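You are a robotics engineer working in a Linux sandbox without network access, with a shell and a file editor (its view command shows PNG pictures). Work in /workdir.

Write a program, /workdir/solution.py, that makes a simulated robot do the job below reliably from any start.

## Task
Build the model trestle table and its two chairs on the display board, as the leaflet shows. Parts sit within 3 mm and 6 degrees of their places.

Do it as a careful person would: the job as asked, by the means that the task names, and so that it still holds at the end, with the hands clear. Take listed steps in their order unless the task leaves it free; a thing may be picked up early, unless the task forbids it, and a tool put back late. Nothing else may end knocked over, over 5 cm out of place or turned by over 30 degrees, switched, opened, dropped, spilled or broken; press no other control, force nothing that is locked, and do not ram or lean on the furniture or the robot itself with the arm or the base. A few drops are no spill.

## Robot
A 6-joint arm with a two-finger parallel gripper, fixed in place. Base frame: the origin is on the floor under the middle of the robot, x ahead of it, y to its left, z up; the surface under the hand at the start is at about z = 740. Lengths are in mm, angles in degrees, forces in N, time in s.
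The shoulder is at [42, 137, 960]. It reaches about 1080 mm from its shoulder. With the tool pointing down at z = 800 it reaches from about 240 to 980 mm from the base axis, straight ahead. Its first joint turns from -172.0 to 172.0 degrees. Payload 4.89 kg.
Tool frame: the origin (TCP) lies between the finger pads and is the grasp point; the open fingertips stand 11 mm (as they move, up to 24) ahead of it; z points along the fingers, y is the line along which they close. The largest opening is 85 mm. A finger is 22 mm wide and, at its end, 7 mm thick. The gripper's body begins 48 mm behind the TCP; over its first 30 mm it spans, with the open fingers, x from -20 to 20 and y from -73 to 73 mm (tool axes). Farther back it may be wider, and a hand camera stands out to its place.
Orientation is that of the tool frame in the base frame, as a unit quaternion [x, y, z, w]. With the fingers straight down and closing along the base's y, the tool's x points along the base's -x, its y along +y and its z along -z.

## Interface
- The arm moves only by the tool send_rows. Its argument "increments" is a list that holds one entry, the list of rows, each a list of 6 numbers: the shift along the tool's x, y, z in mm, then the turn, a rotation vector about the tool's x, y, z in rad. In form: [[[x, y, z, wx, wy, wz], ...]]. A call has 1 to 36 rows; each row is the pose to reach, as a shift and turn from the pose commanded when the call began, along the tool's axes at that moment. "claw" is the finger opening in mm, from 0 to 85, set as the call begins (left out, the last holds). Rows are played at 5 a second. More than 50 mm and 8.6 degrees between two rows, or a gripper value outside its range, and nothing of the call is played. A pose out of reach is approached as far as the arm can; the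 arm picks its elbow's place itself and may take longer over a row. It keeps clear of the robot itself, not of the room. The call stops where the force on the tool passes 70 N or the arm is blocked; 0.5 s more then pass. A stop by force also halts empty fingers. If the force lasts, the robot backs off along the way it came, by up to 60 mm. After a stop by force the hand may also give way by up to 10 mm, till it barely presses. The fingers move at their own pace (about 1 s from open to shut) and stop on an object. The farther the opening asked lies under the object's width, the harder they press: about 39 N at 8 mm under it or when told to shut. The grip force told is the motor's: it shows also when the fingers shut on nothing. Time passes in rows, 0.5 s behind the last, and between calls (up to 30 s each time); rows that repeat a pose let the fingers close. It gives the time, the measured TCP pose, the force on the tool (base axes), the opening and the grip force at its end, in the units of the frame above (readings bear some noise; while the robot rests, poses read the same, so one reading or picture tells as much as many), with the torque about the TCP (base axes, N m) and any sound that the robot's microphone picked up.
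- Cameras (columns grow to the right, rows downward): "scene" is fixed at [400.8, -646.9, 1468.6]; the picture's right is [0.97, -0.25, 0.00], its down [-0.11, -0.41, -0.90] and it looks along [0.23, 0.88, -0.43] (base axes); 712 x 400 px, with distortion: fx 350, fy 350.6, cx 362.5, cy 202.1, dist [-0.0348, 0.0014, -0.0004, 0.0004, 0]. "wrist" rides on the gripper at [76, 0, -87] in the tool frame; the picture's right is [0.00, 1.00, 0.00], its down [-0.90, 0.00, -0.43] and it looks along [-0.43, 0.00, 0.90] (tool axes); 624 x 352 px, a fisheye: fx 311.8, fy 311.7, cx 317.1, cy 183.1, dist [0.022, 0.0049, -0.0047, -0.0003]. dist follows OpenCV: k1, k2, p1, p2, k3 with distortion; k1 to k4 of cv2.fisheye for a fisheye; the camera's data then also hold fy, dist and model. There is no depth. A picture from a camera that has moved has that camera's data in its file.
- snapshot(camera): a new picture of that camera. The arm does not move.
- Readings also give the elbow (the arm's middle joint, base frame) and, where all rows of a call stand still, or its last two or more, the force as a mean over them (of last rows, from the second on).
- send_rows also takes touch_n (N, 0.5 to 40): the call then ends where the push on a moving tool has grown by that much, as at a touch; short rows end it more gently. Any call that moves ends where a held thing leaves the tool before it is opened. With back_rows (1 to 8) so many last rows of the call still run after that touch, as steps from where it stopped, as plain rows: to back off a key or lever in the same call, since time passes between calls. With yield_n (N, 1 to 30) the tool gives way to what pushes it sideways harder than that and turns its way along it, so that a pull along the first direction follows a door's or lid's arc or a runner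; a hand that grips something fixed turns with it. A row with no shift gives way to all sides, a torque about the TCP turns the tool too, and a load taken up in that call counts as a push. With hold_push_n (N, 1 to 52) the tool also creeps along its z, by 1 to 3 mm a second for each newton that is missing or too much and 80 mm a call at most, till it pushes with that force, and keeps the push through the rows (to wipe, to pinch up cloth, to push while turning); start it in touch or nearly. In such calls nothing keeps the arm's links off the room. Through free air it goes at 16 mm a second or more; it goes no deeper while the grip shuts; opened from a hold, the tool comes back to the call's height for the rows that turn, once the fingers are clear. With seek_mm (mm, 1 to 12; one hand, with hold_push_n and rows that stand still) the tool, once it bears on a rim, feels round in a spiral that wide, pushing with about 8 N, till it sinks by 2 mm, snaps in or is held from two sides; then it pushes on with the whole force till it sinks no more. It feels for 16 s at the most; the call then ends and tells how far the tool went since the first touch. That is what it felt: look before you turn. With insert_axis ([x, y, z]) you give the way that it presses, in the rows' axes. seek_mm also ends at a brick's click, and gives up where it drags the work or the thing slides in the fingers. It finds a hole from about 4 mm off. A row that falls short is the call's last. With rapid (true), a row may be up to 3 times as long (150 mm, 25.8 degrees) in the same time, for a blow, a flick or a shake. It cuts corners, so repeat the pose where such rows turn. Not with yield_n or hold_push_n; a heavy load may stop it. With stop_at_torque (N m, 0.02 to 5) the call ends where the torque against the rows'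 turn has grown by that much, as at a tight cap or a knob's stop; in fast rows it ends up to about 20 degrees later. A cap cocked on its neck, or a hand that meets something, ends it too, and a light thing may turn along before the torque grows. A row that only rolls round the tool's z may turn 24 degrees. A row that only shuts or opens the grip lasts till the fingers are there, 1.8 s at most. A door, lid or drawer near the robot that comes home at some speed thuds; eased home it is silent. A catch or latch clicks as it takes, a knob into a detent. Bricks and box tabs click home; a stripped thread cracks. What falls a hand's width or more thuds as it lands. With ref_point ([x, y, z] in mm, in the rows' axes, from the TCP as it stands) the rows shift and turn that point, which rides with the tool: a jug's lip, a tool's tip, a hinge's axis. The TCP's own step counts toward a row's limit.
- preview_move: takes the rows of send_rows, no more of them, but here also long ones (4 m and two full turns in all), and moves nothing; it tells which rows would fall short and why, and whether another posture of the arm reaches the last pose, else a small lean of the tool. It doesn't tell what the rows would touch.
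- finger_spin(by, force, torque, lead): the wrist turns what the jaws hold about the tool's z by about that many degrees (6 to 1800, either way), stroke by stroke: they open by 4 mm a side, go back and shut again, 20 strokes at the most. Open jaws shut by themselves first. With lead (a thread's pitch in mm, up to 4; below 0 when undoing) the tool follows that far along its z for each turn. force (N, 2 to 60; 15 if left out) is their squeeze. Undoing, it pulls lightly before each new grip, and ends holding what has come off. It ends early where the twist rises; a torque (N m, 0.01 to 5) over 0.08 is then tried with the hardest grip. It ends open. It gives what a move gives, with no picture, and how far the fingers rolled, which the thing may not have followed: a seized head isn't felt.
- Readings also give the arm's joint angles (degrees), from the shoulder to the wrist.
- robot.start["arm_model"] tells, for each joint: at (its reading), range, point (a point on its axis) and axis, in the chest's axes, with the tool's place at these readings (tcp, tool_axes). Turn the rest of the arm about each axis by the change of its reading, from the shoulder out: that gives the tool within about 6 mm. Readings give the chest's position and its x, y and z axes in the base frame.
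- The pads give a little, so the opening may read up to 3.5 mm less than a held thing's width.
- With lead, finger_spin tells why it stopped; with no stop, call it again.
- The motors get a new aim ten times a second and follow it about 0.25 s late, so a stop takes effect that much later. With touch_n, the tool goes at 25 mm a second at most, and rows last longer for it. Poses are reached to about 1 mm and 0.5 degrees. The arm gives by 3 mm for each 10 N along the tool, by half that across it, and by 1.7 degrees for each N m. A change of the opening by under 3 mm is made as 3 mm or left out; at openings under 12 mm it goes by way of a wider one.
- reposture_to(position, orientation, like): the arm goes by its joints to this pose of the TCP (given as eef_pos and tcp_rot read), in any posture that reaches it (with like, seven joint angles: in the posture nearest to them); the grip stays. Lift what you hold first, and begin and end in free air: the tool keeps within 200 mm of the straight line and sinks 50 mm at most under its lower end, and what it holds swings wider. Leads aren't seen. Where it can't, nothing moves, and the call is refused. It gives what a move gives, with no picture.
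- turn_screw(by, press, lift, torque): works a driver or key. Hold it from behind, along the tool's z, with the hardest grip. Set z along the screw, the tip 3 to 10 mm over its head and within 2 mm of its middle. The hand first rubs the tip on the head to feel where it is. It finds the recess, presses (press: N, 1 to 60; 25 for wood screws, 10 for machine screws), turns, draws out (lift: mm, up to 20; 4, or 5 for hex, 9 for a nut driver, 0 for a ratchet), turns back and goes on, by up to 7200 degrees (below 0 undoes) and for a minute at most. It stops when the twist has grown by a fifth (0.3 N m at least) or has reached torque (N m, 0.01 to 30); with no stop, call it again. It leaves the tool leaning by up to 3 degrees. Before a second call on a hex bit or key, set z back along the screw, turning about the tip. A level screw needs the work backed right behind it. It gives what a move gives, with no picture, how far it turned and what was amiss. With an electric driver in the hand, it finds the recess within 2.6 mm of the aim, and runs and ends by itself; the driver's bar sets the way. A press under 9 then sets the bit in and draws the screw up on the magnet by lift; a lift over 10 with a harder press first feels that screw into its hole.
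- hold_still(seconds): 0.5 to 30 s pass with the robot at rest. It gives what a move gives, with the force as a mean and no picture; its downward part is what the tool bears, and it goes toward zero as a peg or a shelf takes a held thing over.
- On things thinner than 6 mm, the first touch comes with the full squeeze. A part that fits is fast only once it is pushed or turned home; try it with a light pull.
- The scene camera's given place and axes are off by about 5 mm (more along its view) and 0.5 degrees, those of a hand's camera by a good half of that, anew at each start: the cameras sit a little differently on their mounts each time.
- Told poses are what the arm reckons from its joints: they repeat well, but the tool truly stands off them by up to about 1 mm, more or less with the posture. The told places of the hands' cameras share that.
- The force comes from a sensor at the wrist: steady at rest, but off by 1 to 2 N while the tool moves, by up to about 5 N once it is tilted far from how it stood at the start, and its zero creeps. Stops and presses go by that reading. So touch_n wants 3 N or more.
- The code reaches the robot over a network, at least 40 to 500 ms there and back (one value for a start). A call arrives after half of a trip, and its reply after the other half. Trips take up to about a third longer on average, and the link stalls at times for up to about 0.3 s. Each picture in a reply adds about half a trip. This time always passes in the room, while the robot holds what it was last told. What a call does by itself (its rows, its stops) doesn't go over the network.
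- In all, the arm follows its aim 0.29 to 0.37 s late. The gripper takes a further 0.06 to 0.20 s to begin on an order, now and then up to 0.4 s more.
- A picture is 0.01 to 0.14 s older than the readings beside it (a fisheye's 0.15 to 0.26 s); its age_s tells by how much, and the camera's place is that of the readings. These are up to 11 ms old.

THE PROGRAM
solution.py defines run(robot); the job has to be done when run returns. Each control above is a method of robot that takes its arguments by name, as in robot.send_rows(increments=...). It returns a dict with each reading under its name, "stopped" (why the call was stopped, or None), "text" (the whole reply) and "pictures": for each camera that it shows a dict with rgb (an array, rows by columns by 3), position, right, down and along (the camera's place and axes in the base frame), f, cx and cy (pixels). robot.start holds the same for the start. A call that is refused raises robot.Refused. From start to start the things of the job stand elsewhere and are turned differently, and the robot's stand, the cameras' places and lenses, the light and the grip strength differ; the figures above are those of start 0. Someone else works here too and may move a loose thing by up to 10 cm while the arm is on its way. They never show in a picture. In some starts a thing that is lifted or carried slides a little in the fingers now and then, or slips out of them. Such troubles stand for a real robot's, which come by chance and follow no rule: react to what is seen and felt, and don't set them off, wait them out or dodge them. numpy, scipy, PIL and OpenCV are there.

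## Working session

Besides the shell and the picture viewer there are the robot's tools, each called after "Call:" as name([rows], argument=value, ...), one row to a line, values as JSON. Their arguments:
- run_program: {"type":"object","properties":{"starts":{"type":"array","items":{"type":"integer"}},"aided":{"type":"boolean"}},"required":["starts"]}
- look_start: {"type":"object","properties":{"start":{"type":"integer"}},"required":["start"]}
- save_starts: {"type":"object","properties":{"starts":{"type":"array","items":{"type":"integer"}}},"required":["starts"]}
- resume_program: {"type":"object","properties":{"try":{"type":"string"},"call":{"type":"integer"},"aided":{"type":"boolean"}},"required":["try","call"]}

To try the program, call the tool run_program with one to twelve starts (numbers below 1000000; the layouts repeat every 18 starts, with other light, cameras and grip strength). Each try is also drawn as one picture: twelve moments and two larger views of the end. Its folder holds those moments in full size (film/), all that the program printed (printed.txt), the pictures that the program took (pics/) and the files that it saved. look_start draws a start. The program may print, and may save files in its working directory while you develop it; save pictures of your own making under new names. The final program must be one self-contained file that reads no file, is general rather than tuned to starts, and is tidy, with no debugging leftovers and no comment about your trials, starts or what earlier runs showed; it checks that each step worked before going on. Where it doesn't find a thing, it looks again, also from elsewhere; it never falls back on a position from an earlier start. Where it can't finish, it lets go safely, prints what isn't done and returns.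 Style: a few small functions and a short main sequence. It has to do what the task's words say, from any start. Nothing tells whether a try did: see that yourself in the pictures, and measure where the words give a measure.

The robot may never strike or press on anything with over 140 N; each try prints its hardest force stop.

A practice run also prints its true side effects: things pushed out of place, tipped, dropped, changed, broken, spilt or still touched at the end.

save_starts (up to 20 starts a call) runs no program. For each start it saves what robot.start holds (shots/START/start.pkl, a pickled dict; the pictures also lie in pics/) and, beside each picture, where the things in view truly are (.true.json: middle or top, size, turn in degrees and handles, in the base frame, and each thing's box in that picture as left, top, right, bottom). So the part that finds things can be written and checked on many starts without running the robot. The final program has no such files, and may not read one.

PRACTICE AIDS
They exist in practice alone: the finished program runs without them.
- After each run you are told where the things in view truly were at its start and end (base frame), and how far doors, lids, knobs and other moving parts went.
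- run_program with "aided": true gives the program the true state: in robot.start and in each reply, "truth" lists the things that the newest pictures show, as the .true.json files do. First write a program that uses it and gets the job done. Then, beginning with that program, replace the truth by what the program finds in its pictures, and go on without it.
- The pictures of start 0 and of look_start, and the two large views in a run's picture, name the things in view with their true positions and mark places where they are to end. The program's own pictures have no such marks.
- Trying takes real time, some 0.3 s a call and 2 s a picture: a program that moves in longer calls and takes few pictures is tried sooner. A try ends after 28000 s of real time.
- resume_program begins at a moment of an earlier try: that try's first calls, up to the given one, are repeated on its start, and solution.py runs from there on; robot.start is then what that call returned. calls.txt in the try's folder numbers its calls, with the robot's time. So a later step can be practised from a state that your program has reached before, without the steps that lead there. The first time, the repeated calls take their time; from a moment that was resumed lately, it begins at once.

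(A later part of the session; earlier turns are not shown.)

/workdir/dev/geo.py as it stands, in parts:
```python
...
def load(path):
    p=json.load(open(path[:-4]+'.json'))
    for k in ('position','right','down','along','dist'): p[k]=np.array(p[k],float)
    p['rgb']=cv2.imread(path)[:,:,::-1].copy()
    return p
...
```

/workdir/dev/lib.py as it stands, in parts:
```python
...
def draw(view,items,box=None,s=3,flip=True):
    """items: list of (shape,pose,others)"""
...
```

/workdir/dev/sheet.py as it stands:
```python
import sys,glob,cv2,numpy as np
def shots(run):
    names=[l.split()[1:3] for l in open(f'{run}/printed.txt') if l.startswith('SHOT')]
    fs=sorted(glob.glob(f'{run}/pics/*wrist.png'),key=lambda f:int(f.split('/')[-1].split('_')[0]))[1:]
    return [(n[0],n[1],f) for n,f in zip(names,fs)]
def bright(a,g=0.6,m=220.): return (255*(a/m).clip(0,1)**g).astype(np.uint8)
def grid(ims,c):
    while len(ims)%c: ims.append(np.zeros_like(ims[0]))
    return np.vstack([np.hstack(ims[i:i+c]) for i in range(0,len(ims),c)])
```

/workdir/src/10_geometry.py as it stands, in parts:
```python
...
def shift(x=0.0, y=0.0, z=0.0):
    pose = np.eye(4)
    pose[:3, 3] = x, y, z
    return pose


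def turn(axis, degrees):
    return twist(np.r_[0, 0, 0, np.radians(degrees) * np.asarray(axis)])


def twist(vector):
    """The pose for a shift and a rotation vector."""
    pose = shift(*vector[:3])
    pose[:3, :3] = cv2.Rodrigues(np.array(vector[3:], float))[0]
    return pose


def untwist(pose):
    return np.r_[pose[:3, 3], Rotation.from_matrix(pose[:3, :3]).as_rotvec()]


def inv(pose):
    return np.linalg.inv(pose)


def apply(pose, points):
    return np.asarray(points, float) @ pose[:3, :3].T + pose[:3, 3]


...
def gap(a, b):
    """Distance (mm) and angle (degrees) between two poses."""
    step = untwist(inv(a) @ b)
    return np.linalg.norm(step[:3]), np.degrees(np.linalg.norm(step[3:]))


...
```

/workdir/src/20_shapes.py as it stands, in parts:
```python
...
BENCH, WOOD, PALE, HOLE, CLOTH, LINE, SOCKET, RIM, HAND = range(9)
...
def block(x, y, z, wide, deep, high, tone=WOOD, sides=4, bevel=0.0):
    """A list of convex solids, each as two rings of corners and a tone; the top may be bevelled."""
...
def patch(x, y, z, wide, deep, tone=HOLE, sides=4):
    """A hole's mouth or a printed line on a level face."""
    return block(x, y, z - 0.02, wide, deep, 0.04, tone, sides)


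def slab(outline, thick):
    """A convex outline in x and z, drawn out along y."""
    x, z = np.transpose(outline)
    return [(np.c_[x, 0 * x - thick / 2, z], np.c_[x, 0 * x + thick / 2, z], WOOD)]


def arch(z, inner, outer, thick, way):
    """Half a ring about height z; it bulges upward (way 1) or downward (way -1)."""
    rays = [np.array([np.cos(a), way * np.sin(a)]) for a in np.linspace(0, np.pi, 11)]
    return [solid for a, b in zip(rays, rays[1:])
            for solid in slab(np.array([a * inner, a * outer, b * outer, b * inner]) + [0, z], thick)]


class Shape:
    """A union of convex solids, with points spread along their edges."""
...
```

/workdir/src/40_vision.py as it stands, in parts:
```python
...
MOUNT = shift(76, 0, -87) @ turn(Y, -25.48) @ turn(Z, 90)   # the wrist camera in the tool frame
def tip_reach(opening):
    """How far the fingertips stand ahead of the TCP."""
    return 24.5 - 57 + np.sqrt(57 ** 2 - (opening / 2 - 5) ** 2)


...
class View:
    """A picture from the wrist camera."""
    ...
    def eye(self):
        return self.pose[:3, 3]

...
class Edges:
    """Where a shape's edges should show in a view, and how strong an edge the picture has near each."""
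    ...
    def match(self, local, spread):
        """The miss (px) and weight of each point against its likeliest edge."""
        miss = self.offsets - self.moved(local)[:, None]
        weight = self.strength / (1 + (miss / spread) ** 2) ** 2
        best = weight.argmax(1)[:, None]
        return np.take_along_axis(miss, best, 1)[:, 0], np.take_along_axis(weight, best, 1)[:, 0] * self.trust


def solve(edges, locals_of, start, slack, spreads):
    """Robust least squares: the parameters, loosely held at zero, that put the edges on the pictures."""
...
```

View /workdir/tmp/a.png

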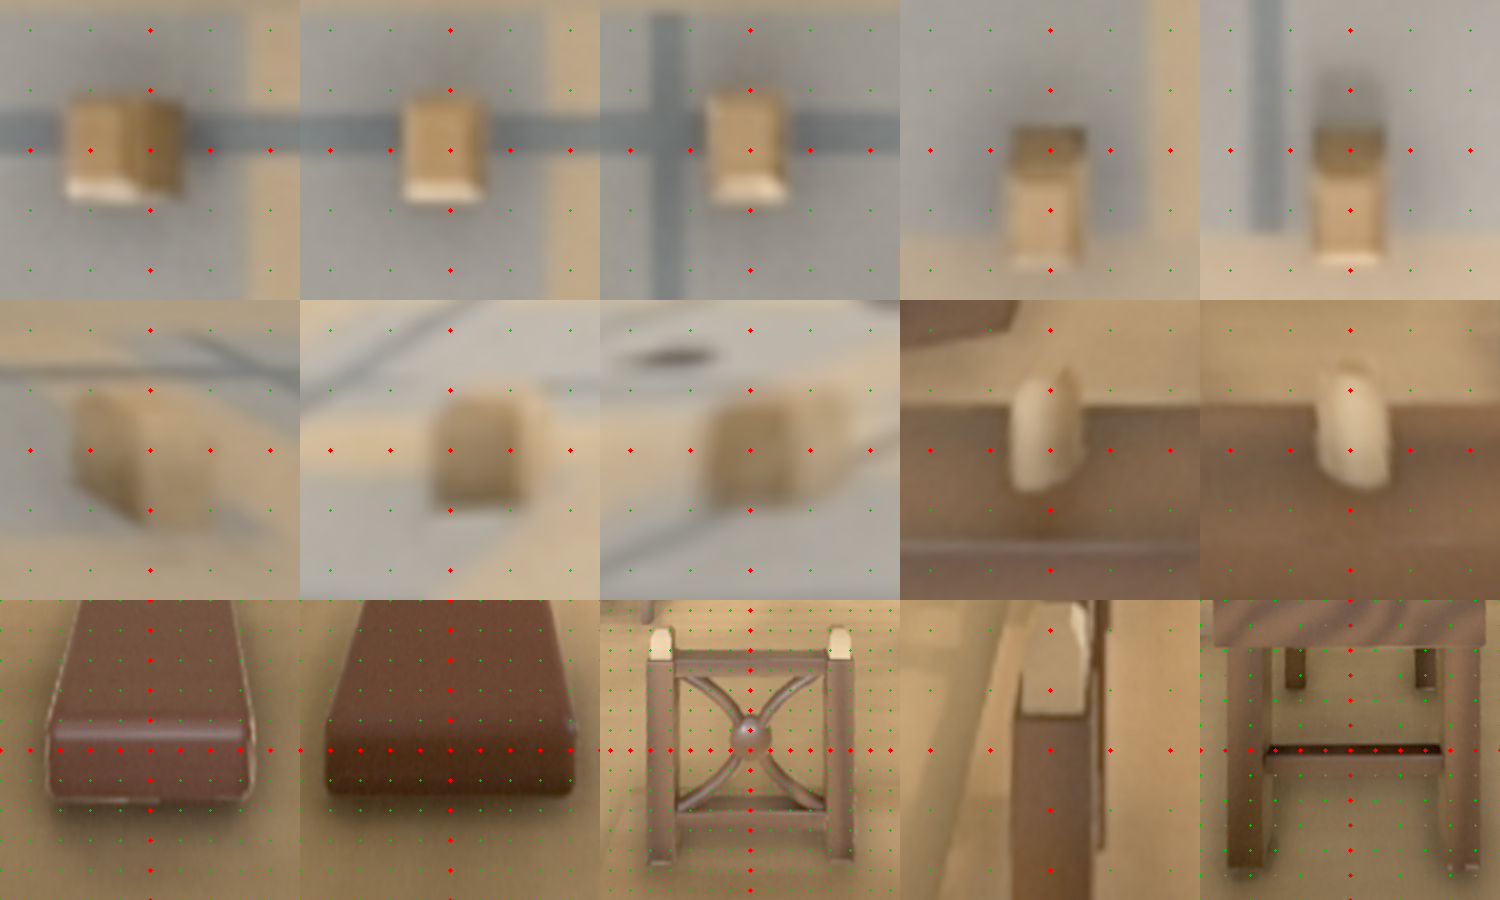

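```bash
cd /workdir; cat > src/30_kit.py <<'EOF'


# ---------------------------------------------------------------- the kit (origin under each part's middle)

BOTH = (-1, 1)
DECK = 13.8             # the board's thickness
TABLE_Y = -31.6         # the table's long axis on the board; the chairs stand toward +y


def board_shape():
    solids = block(0, 0, 0, 290.2, 220.2, DECK, RIM) + patch(0, 0, DECK, 290.2, 220.2, CLOTH)
    for k in range(-2, 2):
        solids += patch(0, 11.5 + 57.2 * k, DECK + 0.03, 288, 3.4, LINE)
    for k in range(-2, 3):
        for y0, y1 in ((-109, -93), (-78, -36), (-21, 21), (37, 78), (94, 109)):
            solids += patch(13.05 + 58 * k, (y0 + y1) / 2, DECK + 0.03, 3.4, y1 - y0, LINE)
    for side in BOTH:
        solids += [s for x in (34.5, 81.5) for y in (52.4, 95.9) for s in patch(side * x, y, DECK + 0.06, 7.2, 7.2, SOCKET)]
        solids += [s for y in BOTH for s in block(side * 78, TABLE_Y + 42.2 * y, DECK, 6.2, 6.2, 8.5, PALE)]
    return Shape(solids, pitch=3)


def frame_shape():
    solids = block(0, 0, 46.2, 55.4, 53.4, 7.3) + block(0, -24.4, 53.5, 55.4, 4.6, 3.5) + block(0, 20.45, 53.5, 55.4, 12.5, 3.5)
    for side in BOTH:
        solids += block(side * 24.95, -3.95, 53.5, 5.5, 36.5, 3.5) + patch(side * 22.5, 21.15, 57, 5.8, 5.8)
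        solids += block(side * 23.5, -0.65, 20.3, 3, 43.6, 3)
        solids += block(side * 23.5, -22.4, 0, 7, 7, 46.3) + block(side * 23.5, 21.1, 0, 7, 7, 46.3)
    return Shape(solids)


def splat_shape():
    solids = block(0, 0, 53.2, 45, 4.5, 4.3) + block(0, 0, 16.2, 45, 4.5, 4.3) + block(0, 0, 33, 8, 5, 8)
    for side in BOTH:
        solids += block(side * 22.5, 0, 0, 5.2, 5.2, 8, PALE) + block(side * 22.5, 0, 8, 6.75, 6.65, 49.5)
        solids += block(side * 22.5, 0, 57.5, 5.2, 5.2, 7.5, PALE, bevel=1)
    return Shape(solids)


def foot_shape():
    solids = slab([(-55.8, 0), (55.8, 0), (55.8, 8.6), (52.4, 12), (-52.4, 12), (-55.8, 8.6)], 17.4)
    for side in BOTH:
        solids += patch(side * 42.2, 0, 12, 6.7, 6.7) + block(side * 23, 0, 12, 6.2, 6.2, 8, PALE, bevel=1)
    return Shape(solids)


def lower_shape():
    return Shape(arch(0, 16.4, 29.7, 13.7, 1) + block(0, 0, 20, 20, 13.7, 9.8) + block(0, 0, 29.8, 8.2, 6.2, 22, PALE, bevel=1))


def upper_shape():
    tenons = [s for side in BOTH for s in block(side * 23, 0, 29.7, 6.1, 6.1, 8, PALE, bevel=1)]
    return Shape(arch(29.7, 16.2, 29.8, 13.7, -1) + block(0, 0, 0, 21, 13.7, 8) + tenons)


def bearer_shape():
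    dowels = [s for k in (-1, 0, 1) for s in block(k * 46.2, 0, 8.6, 5.4, 5.4, 8.5, PALE, 8, bevel=1.2)]
    holes = [s for side in BOTH for s in patch(side * 23, 0, 8.6, 6.5, 6.5)]
    return Shape(block(0, 0, 0, 127.8, 15.9, 8.6) + dowels + holes)


def bar_shape(length, width, hole, sides):
    return Shape(block(0, 0, 0, length, width, 8.4) + [s for side in BOTH for s in patch(side * 78, 0, 8.4, *hole, sides=sides)])


BOARD = board_shape()
SHAPES = {
    'frame': frame_shape(),
    'seat': Shape(block(0, 0, 0.3, 41.2, 33.4, 11.7)),
    'splat': splat_shape(),
    'crest': Shape(block(0, 0, 0, 58.4, 10.3, 16.3)),
    'foot': foot_shape(),
    'lower': lower_shape(),
    'stretcher': bar_shape(207.2, 17.8, (6.6, 8.6), 4),
    'upper': upper_shape(),
    'bearer': bearer_shape(),
    'plank': bar_shape(259.4, 43.7, (5.8, 5.8), 8),
}
EOF
cat >> src/40_vision.py <<'EOF'


def refine(shape, pose, views, slack, others=(), reaches=(8, 3), frame=None):
    """Fit a pose to the views. slack: how far it may shift (mm) and turn (degrees) along the frame's axes."""
    frame = shift(*apply(pose, shape.middle)) if frame is None else frame
    slack, rest = np.array(slack) * np.repeat([1, np.pi / 180], 3), inv(frame) @ pose
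    cameras, values = [inv(view.pose) @ frame for view in views], np.zeros(6)
    for reach in reaches:
        edges = [Edges(view, shape, frame @ twist(values) @ rest, list(others), reach) for view in views]
        values = solve(edges, lambda v: [camera @ twist(v) @ rest for camera in cameras], values, slack,
                       np.geomspace(0.6 * reach, 0.25 * reach, 4))
    pose = frame @ twist(values) @ rest
    weights = np.hstack([e.match(inv(e.view.pose) @ pose, 1.5)[1] for e in edges])
    return pose, weights.sum() / (sum(e.trust.sum() for e in edges) + 5)
EOF
cat > src/50_arm.py <<'EOF'


# ---------------------------------------------------------------- the arm

def between(a, b, share):
    step = untwist(inv(a) @ b)
    return a @ twist(step * share)


class Arm:
    """Moves the tool through poses in the base frame and keeps the latest readings."""

    def __init__(self, robot):
        self.robot, self.correction = robot, np.eye(4)
        self.read(robot.start)
        self.told_mount = inv(self.pose) @ View(robot.start['pictures']['wrist'], self.width, self.correction).told

    def read(self, reply):
        self.reply = reply
        self.pose = shift(*reply['eef_pos'])
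        self.pose[:3, :3] = Rotation.from_quat(reply['tcp_rot']).as_matrix()
        self.force, self.width, self.stopped = np.array(reply['wrist_force']), reply['width'], reply['stopped']

    def move(self, *poses, step=40.0, rest=0, **options):
        """Go through the poses in straight lines; tells whether it went all the way."""
        path, last = [], self.pose
        for pose in poses:
            distance, angle = gap(last, pose)
            count = max(1, int(np.ceil(max(distance / step, angle / 8))))
            path += [between(last, pose, (k + 1) / count) for k in range(count)]
            last = pose
        path += [last] * rest
        for first in range(0, len(path), 36):
            rows = [untwist(inv(self.pose) @ pose).tolist() for pose in path[first:first + 36]]
            self.read(self.robot.send_rows(increments=[rows], **options))
            if self.stopped:
                break
        return not self.stopped

    def nudge(self, offset, step=40.0, rest=0, **options):
        """Shift by so much (base axes) from the pose last commanded."""
        count = max(1, int(np.ceil(np.linalg.norm(offset) / step)))
        row = np.r_[np.asarray(offset) @ self.pose[:3, :3], 0, 0, 0]
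        rows = [(row * min(k + 1, count) / count).tolist() for k in range(count + rest)]
        self.read(self.robot.send_rows(increments=[rows], **options))

    def grip(self, opening):
        self.nudge([0, 0, 0], claw=float(opening))

    def look(self):
        view = View(self.robot.snapshot(camera='wrist')['pictures']['wrist'], self.width, self.correction)
        view.mount = self.told_mount @ self.correction
        view.tool = view.pose @ inv(view.mount)
        return view
EOF
cat > dev/lib.py.new <<'EOF'
EOF
sed -i "s#\['src/10_geometry.py','src/20_shapes.py','src/40_vision.py','dev/pmodels.py'\]#sorted(os.path.relpath(q,'/workdir') for q in glob.glob('/workdir/src/*.py'))#" dev/lib.py; rm dev/lib.py.new
cat > dev/exp_head.py <<'EOF'

np.set_printoptions(precision=2,suppress=True,linewidth=160)
DOWN=turn(Y,180)
def P(x,y,z,yaw): return shift(x,y,z)@turn(Z,yaw)
def tw(T): return untwist(T)*[1,1,1,57.3,57.3,57.3]
def log(a,tag): print(tag,a.pose[:3,3],'F',a.force,'T',a.reply['ft_torque'],'w',a.width,a.reply['gripper_force'],a.stopped, a.reply.get('sound',''))
C5=twist([-4.2,0.96,-0.81,*np.radians([-0.16,-0.16,0.08])])
REST=(3,3,.3,.1,.1,3)
EOF
cat > dev/e1.py <<'EOF'
def run(robot):
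    a=Arm(robot); a.correction=C5
    part=P(772.96,229.9,739.7,47.68); board=P(507.97,548.61,739.9,-45.11); sh=SHAPES['frame']
    G=shift(0,0,57+tip_reach(55)-10)@turn(Z,90)@DOWN     # closing along the part's x
    G=G if (part@G)[0,0]<0 else G@turn(Z,180)
    G=shift(0,0,57-10+tip_reach(55))@turn(Z,90)@DOWN
    t=shift(z=60)@part@G
    a.move(shift(z=60)@t,rest=1); print('err',tw(inv(shift(z=60)@t)@a.pose))
    for k in range(3):
        a.move(t,rest=k); print('err',tw(inv(t)@a.pose)); robot.hold_still(seconds=0.5)
    v=a.look(); p2,q=refine(sh,part,[v],REST); print('fit',tw(inv(part)@p2),q,'tool',tw(inv(a.pose)@v.tool))
    a.move(p2@G,claw=75,step=20); log(a,'at'); a.grip(45); log(a,'grip'); print(a.reply['text'])
    held=inv(a.pose)@p2
    a.nudge([0,0,60]); log(a,'lift')
    goal=board@shift(-58,74.8,DECK)
    a.move(shift(z=60)@goal@inv(held),shift(z=8)@goal@inv(held),rest=2); 
    v=a.look()
    h2,q=refine(sh,v.tool@held,[v],(2,.5,2,.5,2,.5),frame=v.tool); h2=inv(v.tool)@h2; print('held',tw(inv(held)@h2),q)
    b2,q=refine(BOARD,board,[v],(2,2,1,.2,.2,1),[(sh,v.tool@h2)]); print('board',tw(inv(board)@b2),q)
    goal=b2@shift(-58,74.8,DECK)
    for dx,dy in [(0,0),(.4,0),(.8,0),(1.2,0),(-.4,0),(-.8,0),(-1.2,0),(0,.4),(0,.8),(0,1.2),(0,-.4),(0,-.8),(0,-1.2),(2,0)]:
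        t=goal@shift(dx,dy,3)@inv(h2)
        a.move(t,rest=1); a.move(t,rest=1); e=tw(inv(goal)@a.pose@h2)
        a.nudge([0,0,-16],step=1.5,touch_n=5); print((dx,dy),'start',e,'end',tw(inv(goal)@a.pose@h2),a.force,a.stopped)
        if (dx,dy)==(0,0): print(a.reply['text'])
        a.nudge([0,0,goal[2,3]+4-(a.pose@h2)[2,3]],step=4)
        v=a.look(); h3,q=refine(sh,v.tool@h2,[v],(2,.5,2,.5,2,.5),frame=v.tool); h3=inv(v.tool)@h3; print('   held',tw(inv(h2)@h3),q)
EOF
cat src/*.py dev/exp_head.py dev/e1.py > solution.py; python3 -c "exec(open('solution.py').read()); print(BOARD.points.shape, {k:len(s.points) for k,s in SHAPES.items()})"
```

```text
(1570, 3) {'frame': 1372, 'seat': 172, 'splat': 648, 'crest': 168, 'foot': 382, 'lower': 884, 'stretcher': 240, 'upper': 904, 'bearer': 424, 'plank': 280}
```

Call:
run_program(starts=[5])

```text
start 5: the program ran to its end; ended at 109 s after 83 calls; force stops 0; side effects: chair frame1 is still touched; picture: runs/006_start5/film.png
truly, at the start (base frame, mm): table foot middle [533.0, 307.0, 750.0], turned 65.0 degrees; lower arch middle [408.0, 337.0, 766.0], turned 14.0 degrees; upper arch middle [614.0, 182.0, 759.0], turned -48.0 degrees; table bearer middle [325.0, 419.0, 760.0], turned 49.0 degrees; chair frame middle [795.0, 644.0, 769.0], turned 48.0 degrees; chair splat middle [737.0, 444.0, 776.0], turned -45.0 degrees; crest rail middle [441.0, 379.0, 748.0], turned 150.0 degrees; leather seat middle [864.0, 197.0, 747.0], turned -137.0 degrees; table foot middle [727.0, 76.0, 750.0], turned -32.0 degrees; lower arch middle [885.0, 328.0, 766.0], turned 29.0 degrees; upper arch middle [668.0, 141.0, 759.0], turned -43.0 degrees; table bearer middle [241.0, 535.0, 748.0], turned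 -114.0 degrees; chair frame middle [772.0, 231.0, 769.0], turned 48.0 degrees; chair splat middle [805.0, 376.0, 776.0], turned -45.0 degrees; crest rail middle [651.0, 243.0, 748.0], turned -19.0 degrees; leather seat middle [896.0, 444.0, 747.0], turned 135.0 degrees
truly, at the end (base frame, mm): table foot middle [533.0, 307.0, 750.0], turned 65.0 degrees; lower arch middle [408.0, 337.0, 766.0], turned 14.0 degrees; upper arch middle [614.0, 182.0, 759.0], turned -48.0 degrees; table bearer middle [325.0, 419.0, 760.0], turned 49.0 degrees; chair splat middle [737.0, 444.0, 776.0], turned -45.0 degrees; crest rail middle [441.0, 379.0, 748.0], turned 150.0 degrees; leather seat middle [864.0, 197.0, 747.0], turned -137.0 degrees; table foot middle [727.0, 76.0, 750.0], turned -32.0 degrees; lower arch middle [885.0, 328.0, 766.0], turned 29.0 degrees; upper arch middle [668.0, 141.0, 759.0], turned -43.0 degrees; table bearer middle [241.0, 535.0, 748.0], turned -114.0 degrees; chair frame middle [519.0, 641.0, 786.0], turned -45.0 degrees; chair splat middle [805.0, 376.0, 776.0], turned -45.0 degrees; crest rail middle [651.0, 243.0, 748.0], turned -19.0 degrees; leather seat middle [896.0, 444.0, 747.0], turned 135.0 degrees; table stretcher middle [184.0, 648.0, 756.0], turned -35.0 degrees
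03] [ 1.4 -0.2  0.8] stopped in row 9: the force on the tool changed by as much as was asked; the commanded pose now lies on the row's line, as far along as the tool got
   held [ 0.05  0.   -0.04  0.02 -0.07  0.06] 0.6208436999026155
(0, 0.4) start [-0.61  0.6   2.27 -0.07  0.2   0.14] end [-0.68  0.52 -5.13 -0.07  0.2   0.14] [0.4 0.4 1.1] stopped in row 9: the force on the tool changed by as much as was asked; the commanded pose now lies on the row's line, as far along as the tool got
   held [ 0.02  0.04 -0.06 -0.03 -0.04  0.01] 0.6297648906125966
(0, 0.8) start [ 0.23  1.03  2.47 -0.07  0.2   0.18] end [ 0.03  0.67 -5.03 -0.07  0.2   0.18] [0.4 0.3 0.8] stopped in row 8: the force on the tool changed by as much as was asked; the commanded pose now lies on the row's line, as far along as the tool got
   held [ 0.02 -0.07 -0.04 -0.14 -0.04  0.01] 0.6329664662431255
(0, 1.2) start [ 0.38  0.46  2.67 -0.07  0.2  -0.33] end [-0.1   0.66 -4.93 -0.07  0.2  -0.33] [0.2 0.  0.3] stopped in row 9: the force on the tool changed by as much as was asked; the commanded pose now lies on the row's line, as far along as the tool got
   held [ 0.02 -0.14 -0.03 -0.2  -0.04  0.03] 0.6169046689402924
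(0, -0.4) start [-0.07  0.41  2.38  0.31 -0.08  0.18] end [ 0.08  0.26 -5.02  0.31 -0.08  0.18] [ 0.5 -0.2  0.2] stopped in row 9: the force on the tool changed by as much as was asked; the commanded pose now lies on the row's line, as far along as the tool got
   held [ 0.02 -0.15 -0.07 -0.23 -0.03  0.03] 0.6176763995883658
(0, -0.8) start [ 0.12 -1.28  2.17 -0.35 -0.18  0.18] end [-0.03 -1.04 -0.13 -0.2  -0.12  0.18] [0.9 0.8 0.4] stopped in row 6: the force on the tool changed by as much as was asked; the commanded pose now lies on the row's line, as far along as the tool got
   held [ 0.04 -0.04 -0.03 -0.06 -0.07 -0.01] 0.6400774320066608
(0, -1.2) start [-0.53 -0.89  2.07 -0.07  0.2  -0.33] end [-0.29 -0.18 -1.43 -0.01  0.05 -0.22] [1.9 0.  1.2] stopped in row 6: the force on the tool changed by as much as was asked; the commanded pose now lies on the row's line, as far along as the tool got
   held [-0.02  0.03 -0.03  0.01 -0.02  0.04] 0.6321374765110809
(2, 0) start [ 1.82 -0.72  2.87 -0.35 -0.18 -0.33] end [ 1.87 -0.46 -0.03 -0.24 -0.22 -0.33] [0.4 0.5 0.5] stopped in row 6: the force on the tool changed by as much as was asked; the commanded pose now lies on the row's line, as far along as the tool got
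   held [-0.12 -0.06 -0.   -0.06  0.1   0.04] 0.6349193398976731
```

```bash
cd /workdir; sed 's/stopped in row \([0-9]*\): the force.*/touch \1/' runs/006_start5/printed.txt | head -62; python3 -c "
import sys; sys.path.insert(0,'dev')
from sheet import *
fs=sorted(glob.glob('runs/006_start5/pics/*wrist.png'))
cv2.imwrite('tmp/a.png',grid([bright(cv2.imread(f)) for f in fs[1:3]],2))"
```

```text
err [-0.03 -0.24  0.17 -0.11  0.04 -0.12]
err [-0.17 -0.39 -0.13 -0.11  0.04 -0.01]
err [ 0.51  0.35 -0.53  0.24 -0.34 -0.01]
err [-0.17 -0.39  0.27 -0.07  0.15 -0.01]
fit [ 0.13 -0.42 -0.19  0.01 -0.   -0.01] 0.7151507778478131 tool [ 0.6   1.49  0.29 -0.07  0.14 -0.04]
at [773.4 229.5 806.4] F [ 0.  -0.1  0.4] T [0.02, 0.01, 0.02] w 75.2 0.0 None 
grip [773.4 229.6 806.5] F [ 0.1 -0.2  1.2] T [0.03, 0.01, 0.01] w 56.0 41.1 None 
time: 15.0
eef_pos: [773.4, 229.6, 806.5]
tcp_rot: [0.933, -0.361, 0.001, 0.001]
wrist_force: [0.1, -0.2, 1.2]
mean force: [0.1, 0.02, 0.78]
ft_torque: [0.03, 0.01, 0.01]
width: 56.0
gripper_force: 41.1
joint angles: [7.6, 45.8, 0.0, 76.1, 121.9, 90.2, -130.1]
elbow: [361.1, 47.0, 1256.0]
joints allow a turn about the tool's z of: [300.0, -40.0]
chest position: [0.2, 0.0, 960.1]
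chest axes: [[1.0, 0.0, 0.0], [0.0, 1.0, 0.0], [0.0, 0.0, 1.0]]
lift [773.1 229.7 866.4] F [ 0.7  0.1 -0.5] T [-0.01, 0.11, -0.01] w 56.0 40.3 None 
held [ 0.88  0.82 -0.13 -0.16 -0.29 -0.02] 0.647154295994873
board [ 0.02  0.08 -0.25  0.07  0.06  0.06] 0.6826986326817983
(0, 0) start [ 0.27 -0.13  2.27 -0.15 -0.01  0.18] end [ 0.33  0.41 -5.03 -0.05 -0.05  0.18] [1.1 0.1 1. ] touch 9
time: 25.5
eef_pos: [519.3, 642.2, 815.7]
tcp_rot: [-0.384, 0.923, 0.003, -0.001]
wrist_force: [1.1, 0.1, 1.0]
ft_torque: [0.04, 0.11, 0.01]
width: 56.0
gripper_force: 40.4
joint angles: [44.6, 50.2, 0.0, 66.1, 116.4, 89.6, -0.6]
elbow: [288.0, 234.1, 1231.9]
joints allow a turn about the tool's z of: [170.0, -170.0]
chest position: [0.2, 0.0, 960.1]
chest axes: [[1.0, 0.0, 0.0], [0.0, 1.0, 0.0], [0.0, 0.0, 1.0]]
touch 9
   held [ 0.06 -0.13 -0.1  -0.16 -0.08  0.06] 0.628938744154097
(0.4, 0) start [ 0.84  0.59  3.38  0.46 -0.02  0.18] end [ 0.24  0.17 -4.62  0.36  0.03  0.03] [-0.1  0.7  0.6] touch 9
   held [ 0.05 -0.18 -0.09 -0.2  -0.09  0.06] 0.6340466027280497
(0.8, 0) start [0.81 0.38 3.28 0.4  0.13 0.14] end [ 0.43  0.44 -4.92  0.46 -0.02  0.14] [-0.3  0.3  0.7] touch 9
   held [ 0.03 -0.14 -0.11 -0.24 -0.05  0.03] 0.6286447180538309
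(1.2, 0) start [ 1.05  0.26  2.47 -0.3  -0.07  0.03] end [ 0.35  0.21 -4.93 -0.16 -0.01  0.03] [0.2 1.1 0.9] touch 9
   held [ 0.   -0.07 -0.03 -0.06 -0.03  0.04] 0.6410931160612754
(-0.4, 0) start [-0.08 -0.31  2.67 -0.3  -0.07  0.18] end [-0.07 -0.04 -5.33 -0.3  -0.07  0.03] [0.5 0.8 1.2] touch 9
   held [ 0.04 -0.06 -0.03 -0.01 -0.07  0.01] 0.6366682897304012
(-0.8, 0) start [-0.05  0.16  2.67 -0.26  0.03 -0.43] end [-0.31  0.17 -5.03 -0.07  0.2  -0.33] [ 0.  -0.1  0.9] touch 9
   held [ 0.03  0.02 -0.03 -0.02 -0.06  0.04] 0.6301364497494457
(-1.2, 0) start [-1.32  0.22  2.38  0.03 -0.46  0.03] end [-0.54  0.   -4.92  0.03 -0.46  0.03] [ 1.4 -0.2  0.8] touch 9
   held [ 0.05  0.   -0.04  0.02 -0.07  0.06] 0.6208436999026155
(0, 0.4) start [-0.61  0.6   2.27 -0.07  0.2   0.14] end [-0.68  0.52 -5.13 -0.07  0.2   0.14] [0.4 0.4 1.1] touch 9
   held [ 0.02  0.04 -0.06 -0.03 -0.04  0.01] 0.6297648906125966
(0, 0.8) start [ 0.23  1.03  2.47 -0.07  0.2   0.18] end [ 0.03  0.67 -5.03 -0.07  0.2   0.18] [0.4 0.3 0.8] touch 8
   held [ 0.02 -0.07 -0.04 -0.14 -0.04  0.01] 0.6329664662431255
(0, 1.2) start [ 0.38  0.46  2.67 -0.07  0.2  -0.33] end [-0.1   0.66 -4.93 -0.07  0.2  -0.33] [0.2 0.  0.3] touch 9
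   held [ 0.02 -0.14 -0.03 -0.2  -0.04  0.03] 0.6169046689402924
(0, -0.4) start [-0.07  0.41  2.38  0.31 -0.08  0.18] end [ 0.08  0.26 -5.02  0.31 -0.08  0.18] [ 0.5 -0.2  0.2] touch 9
   held [ 0.02 -0.15 -0.07 -0.23 -0.03  0.03] 0.6176763995883658
(0, -0.8) start [ 0.12 -1.28  2.17 -0.35 -0.18  0.18] end [-0.03 -1.04 -0.13 -0.2  -0.12  0.18] [0.9 0.8 0.4] touch 6
   held [ 0.04 -0.04 -0.03 -0.06 -0.07 -0.01] 0.6400774320066608
(0, -1.2) start [-0.53 -0.89  2.07 -0.07  0.2  -0.33] end [-0.29 -0.18 -1.43 -0.01  0.05 -0.22] [1.9 0.  1.2] touch 6
   held [-0.02  0.03 -0.03  0.01 -0.02  0.04] 0.6321374765110809
```

View /workdir/tmp/a.png

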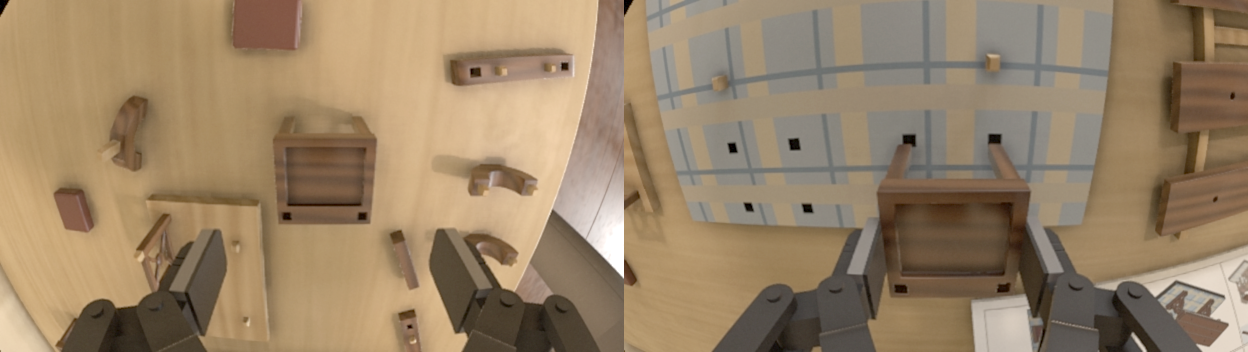

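```bash
cd /workdir; cat > dev/e2.py <<'EOF'
def run(robot):
    a=Arm(robot); a.correction=C5
    f=open('log.txt','w')
    def pr(*x): print(*x,file=f,flush=True)
    aim=a.pose.copy()
    def go(t,rest=0,step=40):
        nonlocal aim
        d,an=gap(aim,t); n=max(1,int(np.ceil(max(d/step,an/8))))
        rows=[(untwist(inv(aim)@t)*min(k+1,n)/n).tolist() for k in range(n+rest)]
        a.read(robot.send_rows(increments=[rows])); aim=t
        return tw(inv(t)@a.pose)
    def cam():
        v=a.look(); return tw(inv(aim)@v.tool)
    for t in [P(700,200,900,-100),P(500,500,860,45),P(500,500,860,-45),P(450,600,860,100),P(520,640,850,45)]:
        t=t@DOWN
        pr('go',go(t),'cam',cam()); a.read(robot.hold_still(seconds=1)); pr('   hold',tw(inv(t)@a.pose),'cam',cam())
    for d in [0,0,.2,.4,.6,.8,1,.8,.6,.4,.2,0,0,5,0,-5,0]:
        pr('y',d,go(t@shift(y=d)),a.reply['joint angles'])
    for d in [.1,.2,.3,.4,.5,.4,.3,.2,.1,0]:
        pr('rx',d,go(t@turn(X,d)))
    for d in [5,10,15,10,5,0,5,0]:
        pr('z',d,go(t@shift(z=d),step=2))
    pr(a.reply['text'])
    pr(robot.preview_move(increments=[[[0,0,-10,0,0,0],[-600,0,0,0,0,0]]]))
EOF
cat src/*.py dev/exp_head.py dev/e2.py > solution.py
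```

```text
(no output)
```

Call:
run_program(starts=[5])

```text
start 5: the program ran to its end; ended at 66 s after 56 calls; force stops 0; side effects: none; picture: runs/007_start5/film.png
truly, at the start (base frame, mm): table foot middle [533.0, 307.0, 750.0], turned 65.0 degrees; lower arch middle [408.0, 337.0, 766.0], turned 14.0 degrees; upper arch middle [614.0, 182.0, 759.0], turned -48.0 degrees; table bearer middle [325.0, 419.0, 760.0], turned 49.0 degrees; chair frame middle [795.0, 644.0, 769.0], turned 48.0 degrees; chair splat middle [737.0, 444.0, 776.0], turned -45.0 degrees; crest rail middle [441.0, 379.0, 748.0], turned 150.0 degrees; leather seat middle [864.0, 197.0, 747.0], turned -137.0 degrees; table foot middle [727.0, 76.0, 750.0], turned -32.0 degrees; lower arch middle [885.0, 328.0, 766.0], turned 29.0 degrees; upper arch middle [668.0, 141.0, 759.0], turned -43.0 degrees; table bearer middle [241.0, 535.0, 748.0], turned -114.0 degrees; chair frame middle [772.0, 231.0, 769.0], turned 48.0 degrees; chair splat middle [805.0, 376.0, 776.0], turned -45.0 degrees; crest rail middle [651.0, 243.0, 748.0], turned -19.0 degrees; leather seat middle [896.0, 444.0, 747.0], turned 135.0 degrees
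truly, at the end (base frame, mm): table foot middle [533.0, 307.0, 750.0], turned 65.0 degrees; lower arch middle [408.0, 337.0, 766.0], turned 14.0 degrees; upper arch middle [614.0, 182.0, 759.0], turned -48.0 degrees; table bearer middle [325.0, 419.0, 760.0], turned 49.0 degrees; chair frame middle [795.0, 644.0, 769.0], turned 48.0 degrees; chair splat middle [737.0, 444.0, 776.0], turned -45.0 degrees; crest rail middle [441.0, 379.0, 748.0], turned 150.0 degrees; leather seat middle [864.0, 197.0, 747.0], turned -137.0 degrees; table foot middle [727.0, 76.0, 750.0], turned -32.0 degrees; lower arch middle [885.0, 328.0, 766.0], turned 29.0 degrees; upper arch middle [668.0, 141.0, 759.0], turned -43.0 degrees; table bearer middle [241.0, 535.0, 748.0], turned -114.0 degrees; chair frame middle [772.0, 231.0, 769.0], turned 48.0 degrees; chair splat middle [805.0, 376.0, 776.0], turned -45.0 degrees; crest rail middle [651.0, 243.0, 748.0], turned -19.0 degrees; leather seat middle [896.0, 444.0, 747.0], turned 135.0 degrees
```

```bash
cd /workdir; cat runs/007*/log.txt
```

```text
go [ 0.3   0.56  0.2   0.16 -0.01  0.23] cam [-0.64  1.19  0.57  0.01  0.05  0.12]
   hold [ 0.17  0.38  0.1   0.16 -0.01  0.14] cam [-0.59  1.04  0.47 -0.03  0.05  0.05]
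go [-0.35  0.35  0.4   0.26 -0.02 -0.03] cam [ 0.11  0.63  0.37  0.32  0.05 -0.01]
   hold [-0.42  0.14  0.2   0.19 -0.17  0.08] cam [0.14 0.34 0.23 0.29 0.02 0.08]
go [0.14 0.42 0.2  0.   0.   0.03] cam [-0.28  0.51  0.37 -0.07 -0.02  0.21]
   hold [0.07 0.49 0.2  0.   0.   0.18] cam [-0.35  0.51  0.27 -0.08 -0.02  0.15]
go [-0.32 -0.46  0.   -0.01  0.16  0.18] cam [ 0.62  0.45  0.21 -0.03  0.31  0.22]
   hold [-0.23 -0.45  0.    0.07  0.09  0.34] cam [ 0.67  0.45  0.19 -0.03  0.29  0.3 ]
go [-0.21 -0.49 -0.3  -0.11 -0.04 -0.03] cam [ 0.29 -0.3   0.36 -0.03  0.12  0.07]
   hold [-0.28 -0.42  0.2  -0.11 -0.04 -0.03] cam [ 0.27 -0.1   0.34 -0.02  0.11  0.01]
y 0 [-0.28 -0.42  0.2  -0.11 -0.04 -0.03] [44.5, 48.0, 0.0, 64.9, 112.9, 89.9, -0.5]
y 0 [-0.28 -0.42  0.2  -0.11 -0.04 -0.03] [44.5, 48.0, 0.0, 64.9, 112.9, 89.9, -0.5]
y 0.2 [-0.28 -0.62  0.2  -0.11 -0.04 -0.03] [44.5, 48.0, 0.0, 64.9, 112.9, 89.9, -0.5]
y 0.4 [-0.28 -0.82  0.2  -0.11 -0.04 -0.03] [44.5, 48.0, 0.0, 64.9, 112.9, 89.9, -0.5]
y 0.6 [-0.14  0.53  0.2  -0.    0.   -0.03] [44.6, 48.0, 0.0, 64.9, 112.9, 90.0, -0.4]
y 0.8 [-0.21 -0.02  0.1  -0.11 -0.04 -0.03] [44.5, 48.0, 0.0, 64.9, 112.8, 89.9, -0.4]
y 1 [-0.14 -0.15  0.2  -0.11 -0.04 -0.03] [44.5, 48.0, 0.0, 64.9, 112.8, 89.9, -0.4]
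y 0.8 [-0.14  0.05  0.2  -0.11 -0.04 -0.03] [44.5, 48.0, 0.0, 64.9, 112.8, 89.9, -0.4]
y 0.6 [-0.14  0.25  0.2  -0.11 -0.04 -0.03] [44.5, 48.0, 0.0, 64.9, 112.8, 89.9, -0.4]
y 0.4 [-0.14  0.45  0.1  -0.11 -0.04 -0.03] [44.5, 48.0, 0.0, 64.9, 112.8, 89.9, -0.4]
y 0.2 [-0.21  0.58  0.1  -0.11 -0.04 -0.03] [44.5, 48.0, 0.0, 64.9, 112.8, 89.9, -0.4]
y 0 [-0.21  0.78  0.1  -0.11 -0.04 -0.03] [44.5, 48.0, 0.0, 64.9, 112.8, 89.9, -0.4]
y 0 [-0.14  0.85  0.1  -0.11 -0.04 -0.03] [44.5, 48.0, 0.0, 64.9, 112.8, 89.9, -0.4]
y 5 [ 0.    0.23  0.2  -0.    0.   -0.03] [44.9, 48.1, 0.0, 64.7, 112.8, 90.0, -0.1]
y 0 [-0.49 -0.49 -0.2  -0.11 -0.04 -0.03] [44.4, 48.0, 0.0, 64.8, 112.8, 89.9, -0.5]
y -5 [-0.42 -0.52 -0.2  -0.11 -0.04 -0.03] [44.1, 47.9, 0.0, 65.0, 112.9, 89.9, -0.9]
y 0 [-0.57 -0.14 -0.1  -0.    0.   -0.03] [44.5, 48.0, 0.0, 64.8, 112.8, 90.0, -0.5]
rx 0.1 [-0.49 -0.21 -0.2  -0.21 -0.04 -0.03]
rx 0.2 [-0.57 -0.28 -0.2  -0.31 -0.04 -0.03]
rx 0.3 [-0.57 -0.14 -0.2  -0.41 -0.04 -0.03]
rx 0.4 [-0.49 -0.21 -0.1   0.11 -0.04 -0.03]
rx 0.5 [-0.49 -0.21 -0.3   0.01 -0.04 -0.03]
rx 0.4 [-0.49 -0.21 -0.2   0.11 -0.04 -0.03]
rx 0.3 [-0.49 -0.21 -0.2   0.21 -0.04 -0.03]
rx 0.2 [-0.49 -0.21 -0.2   0.31 -0.04 -0.03]
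rx 0.1 [-0.49 -0.21 -0.2   0.41 -0.04 -0.03]
rx 0 [-0.57 -0.42 -0.3  -0.11 -0.04 -0.03]
z 5 [-0.64 -0.64 -0.3  -0.11 -0.04 -0.03]
z 10 [-0.64 -0.64 -0.3  -0.11 -0.04 -0.03]
z 15 [ 0.   -0.    0.4  -0.    0.   -0.03]
z 10 [-0.28 -0.14  0.2  -0.11 -0.04 -0.03]
z 5 [-0.14 -0.14  0.2  -0.11 -0.04 -0.03]
z 0 [-0.28 -0.14  0.1  -0.11 -0.04 -0.03]
z 5 [ 0.14 -0.42  0.3  -0.11 -0.04 -0.03]
z 0 [-0.14 -0.28 -0.1  -0.11 -0.04 -0.03]
time: 66.2
eef_pos: [520.3, 639.9, 850.1]
tcp_rot: [-0.383, 0.924, 0.001, 0.0]
wrist_force: [0.4, 0.0, 0.1]
ft_torque: [0.02, 0.06, -0.02]
width: 85.3
gripper_force: 0.0
joint angles: [44.5, 47.9, 0.0, 64.9, 112.9, 89.9, -0.5]
elbow: [280.0, 225.9, 1245.0]
joints allow a turn about the tool's z of: [170.0, -170.0]
chest position: [0.2, 0.0, 960.1]
chest axes: [[1.0, 0.0, 0.0], [0.0, 1.0, 0.0], [0.0, 0.0, 1.0]]
{'stopped': None, 'text': 'would fall short: row 2 (row 2: joint 3 at its end (1 is at the shoulder); short by 471.0 mm and 0.0 degrees; no clear posture reaches the last pose from here)', 'would fall short': 'row 2 (row 2: joint 3 at its end (1 is at the shoulder); short by 471.0 mm and 0.0 degrees; no clear posture reaches the last pose from here)', 'pictures': {}}
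```

```bash
cd /workdir
cat > dev/truth.py <<'EOF'
import json,numpy as np
SHORT={'table foot':'foot','lower arch':'lower','upper arch':'upper','table bearer':'bearer','chair frame':'frame','chair splat':'splat','crest rail':'crest','leather seat':'seat','table plank':'plank','table stretcher':'stretcher'}
def truth(i):
    seen={}
    for c in ['scene','wrist']:
        for x in json.load(open(f'/workdir/shots/{i%18}/pics/000_{c}.true.json'))['things']: seen[(x['name'],tuple(x['centre']))]=x
    return [dict(x,kind=SHORT[x['name']]) for k,x in sorted(seen.items())]
EOF
python3 -c "
import sys; sys.path.insert(0,'dev')
from truth import *
A=[];R=[]
for i in range(18):
    t=truth(i); s=[x for x in t if x['kind']=='splat']; y=np.radians(s[0]['yaw']); M=np.array([[np.cos(y),-np.sin(y)],[np.sin(y),np.cos(y)]])
    o=np.mean([x['centre'][:2] for x in s],0)-M@[283.7,88.5]
    P=np.array([(x['centre'][:2]-o)@M for x in t]); r=max(np.hypot(x['centre'][0]-60,x['centre'][1]) for x in t)
    print(i,o.round(),P.min(0).round(),P.max(0).round(),round(r),'robot',((np.array([60,0])-o)@M).round())
"
```

```text
0 [559. 455.] [-112. -246.] [495. 199.] 878 robot [ -31. -674.]
1 [543. 584.] [-100. -262.] [480. 168.] 969 robot [  71. -754.]
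2 [566. 562.] [-109. -229.] [537. 164.] 968 robot [  39. -755.]
3 [543. 442.] [  19. -231.] [518. 236.] 969 robot [ -29. -654.]
4 [ 796. -260.] [ -94. -240.] [491. 178.] 921 robot [ 336. -704.]
5 [508. 548.] [-179. -221.] [500. 271.] 977 robot [  71. -704.]
6 [422. 533.] [   4. -239.] [542. 125.] 767 robot [ 132. -631.]
7 [561. 462.] [-277. -227.] [522. 210.] 981 robot [ -75. -677.]
8 [569. 608.] [-145. -295.] [457. 154.] 937 robot [ 125. -783.]
9 [543. 509.] [ -56. -216.] [477. 247.] 1021 robot [-140. -687.]
10 [545. 481.] [ -35. -229.] [499. 214.] 974 robot [ -39. -682.]
11 [436. 442.] [-212. -295.] [454. 249.] 956 robot [-284. -505.]
12 [543. 441.] [ -33. -253.] [450. 278.] 937 robot [  -7. -654.]
13 [511. 494.] [  -7. -217.] [551. 195.] 867 robot [  89. -663.]
14 [488. 552.] [ -35. -224.] [522. 216.] 964 robot [ 100. -691.]
15 [501. 457.] [-134. -215.] [518. 187.] 848 robot [ -11. -635.]
16 [508. 477.] [   0. -257.] [474. 176.] 883 robot [  21. -654.]
17 [534. 606.] [-121. -255.] [475. 247.] 1046 robot [  93. -764.]
```

```bash
cd /workdir; python3 -c "
import sys; sys.path.insert(0,'dev')
from truth import *
for i in range(18):
    out=[]
    for x in truth(i):
        r=np.hypot(x['centre'][0]-60,x['centre'][1]); az=np.degrees(np.arctan2(x['centre'][1],x['centre'][0]-60))
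        ly=x['yaw']+(90 if x['size'][1]>x['size'][0] else 0)
        if r>905: out.append(f\"{x['kind']} {r:.0f} long@{(ly-az+90)%180-90:.0f}\")
    print(i,out)
"; cat shots/17/pics/000_scene.true.json | python3 -c "
import json,sys
for x in json.load(sys.stdin)['things']:
    if x['centre'][0]>800: print(x['name'],x['centre'],x['yaw'])"
```

```text
0 []
1 ['seat 960 long@59', 'seat 969 long@13', 'upper 914 long@-48']
2 ['frame 968 long@-63', 'upper 942 long@63']
3 ['lower 969 long@-75']
4 ['lower 921 long@-13']
5 ['frame 977 long@7', 'seat 947 long@-73']
6 []
7 ['frame 921 long@-42', 'frame 941 long@2', 'seat 981 long@3']
8 ['lower 937 long@-86']
9 ['splat 908 long@-59', 'seat 1021 long@-17', 'upper 973 long@54', 'upper 963 long@76']
10 ['frame 931 long@29', 'crest 913 long@-64', 'seat 974 long@89']
11 ['seat 956 long@6']
12 ['frame 937 long@66']
13 []
14 ['lower 964 long@-5']
15 []
16 []
17 ['seat 1046 long@-41', 'upper 927 long@-43']
leather seat [834.0, 234.0, 747.0] 162.0
lower arch [870.0, 346.0, 766.0] -76.0
chair splat [831.0, 434.0, 776.0] -45.0
leather seat [965.0, 524.0, 747.0] 169.0
```

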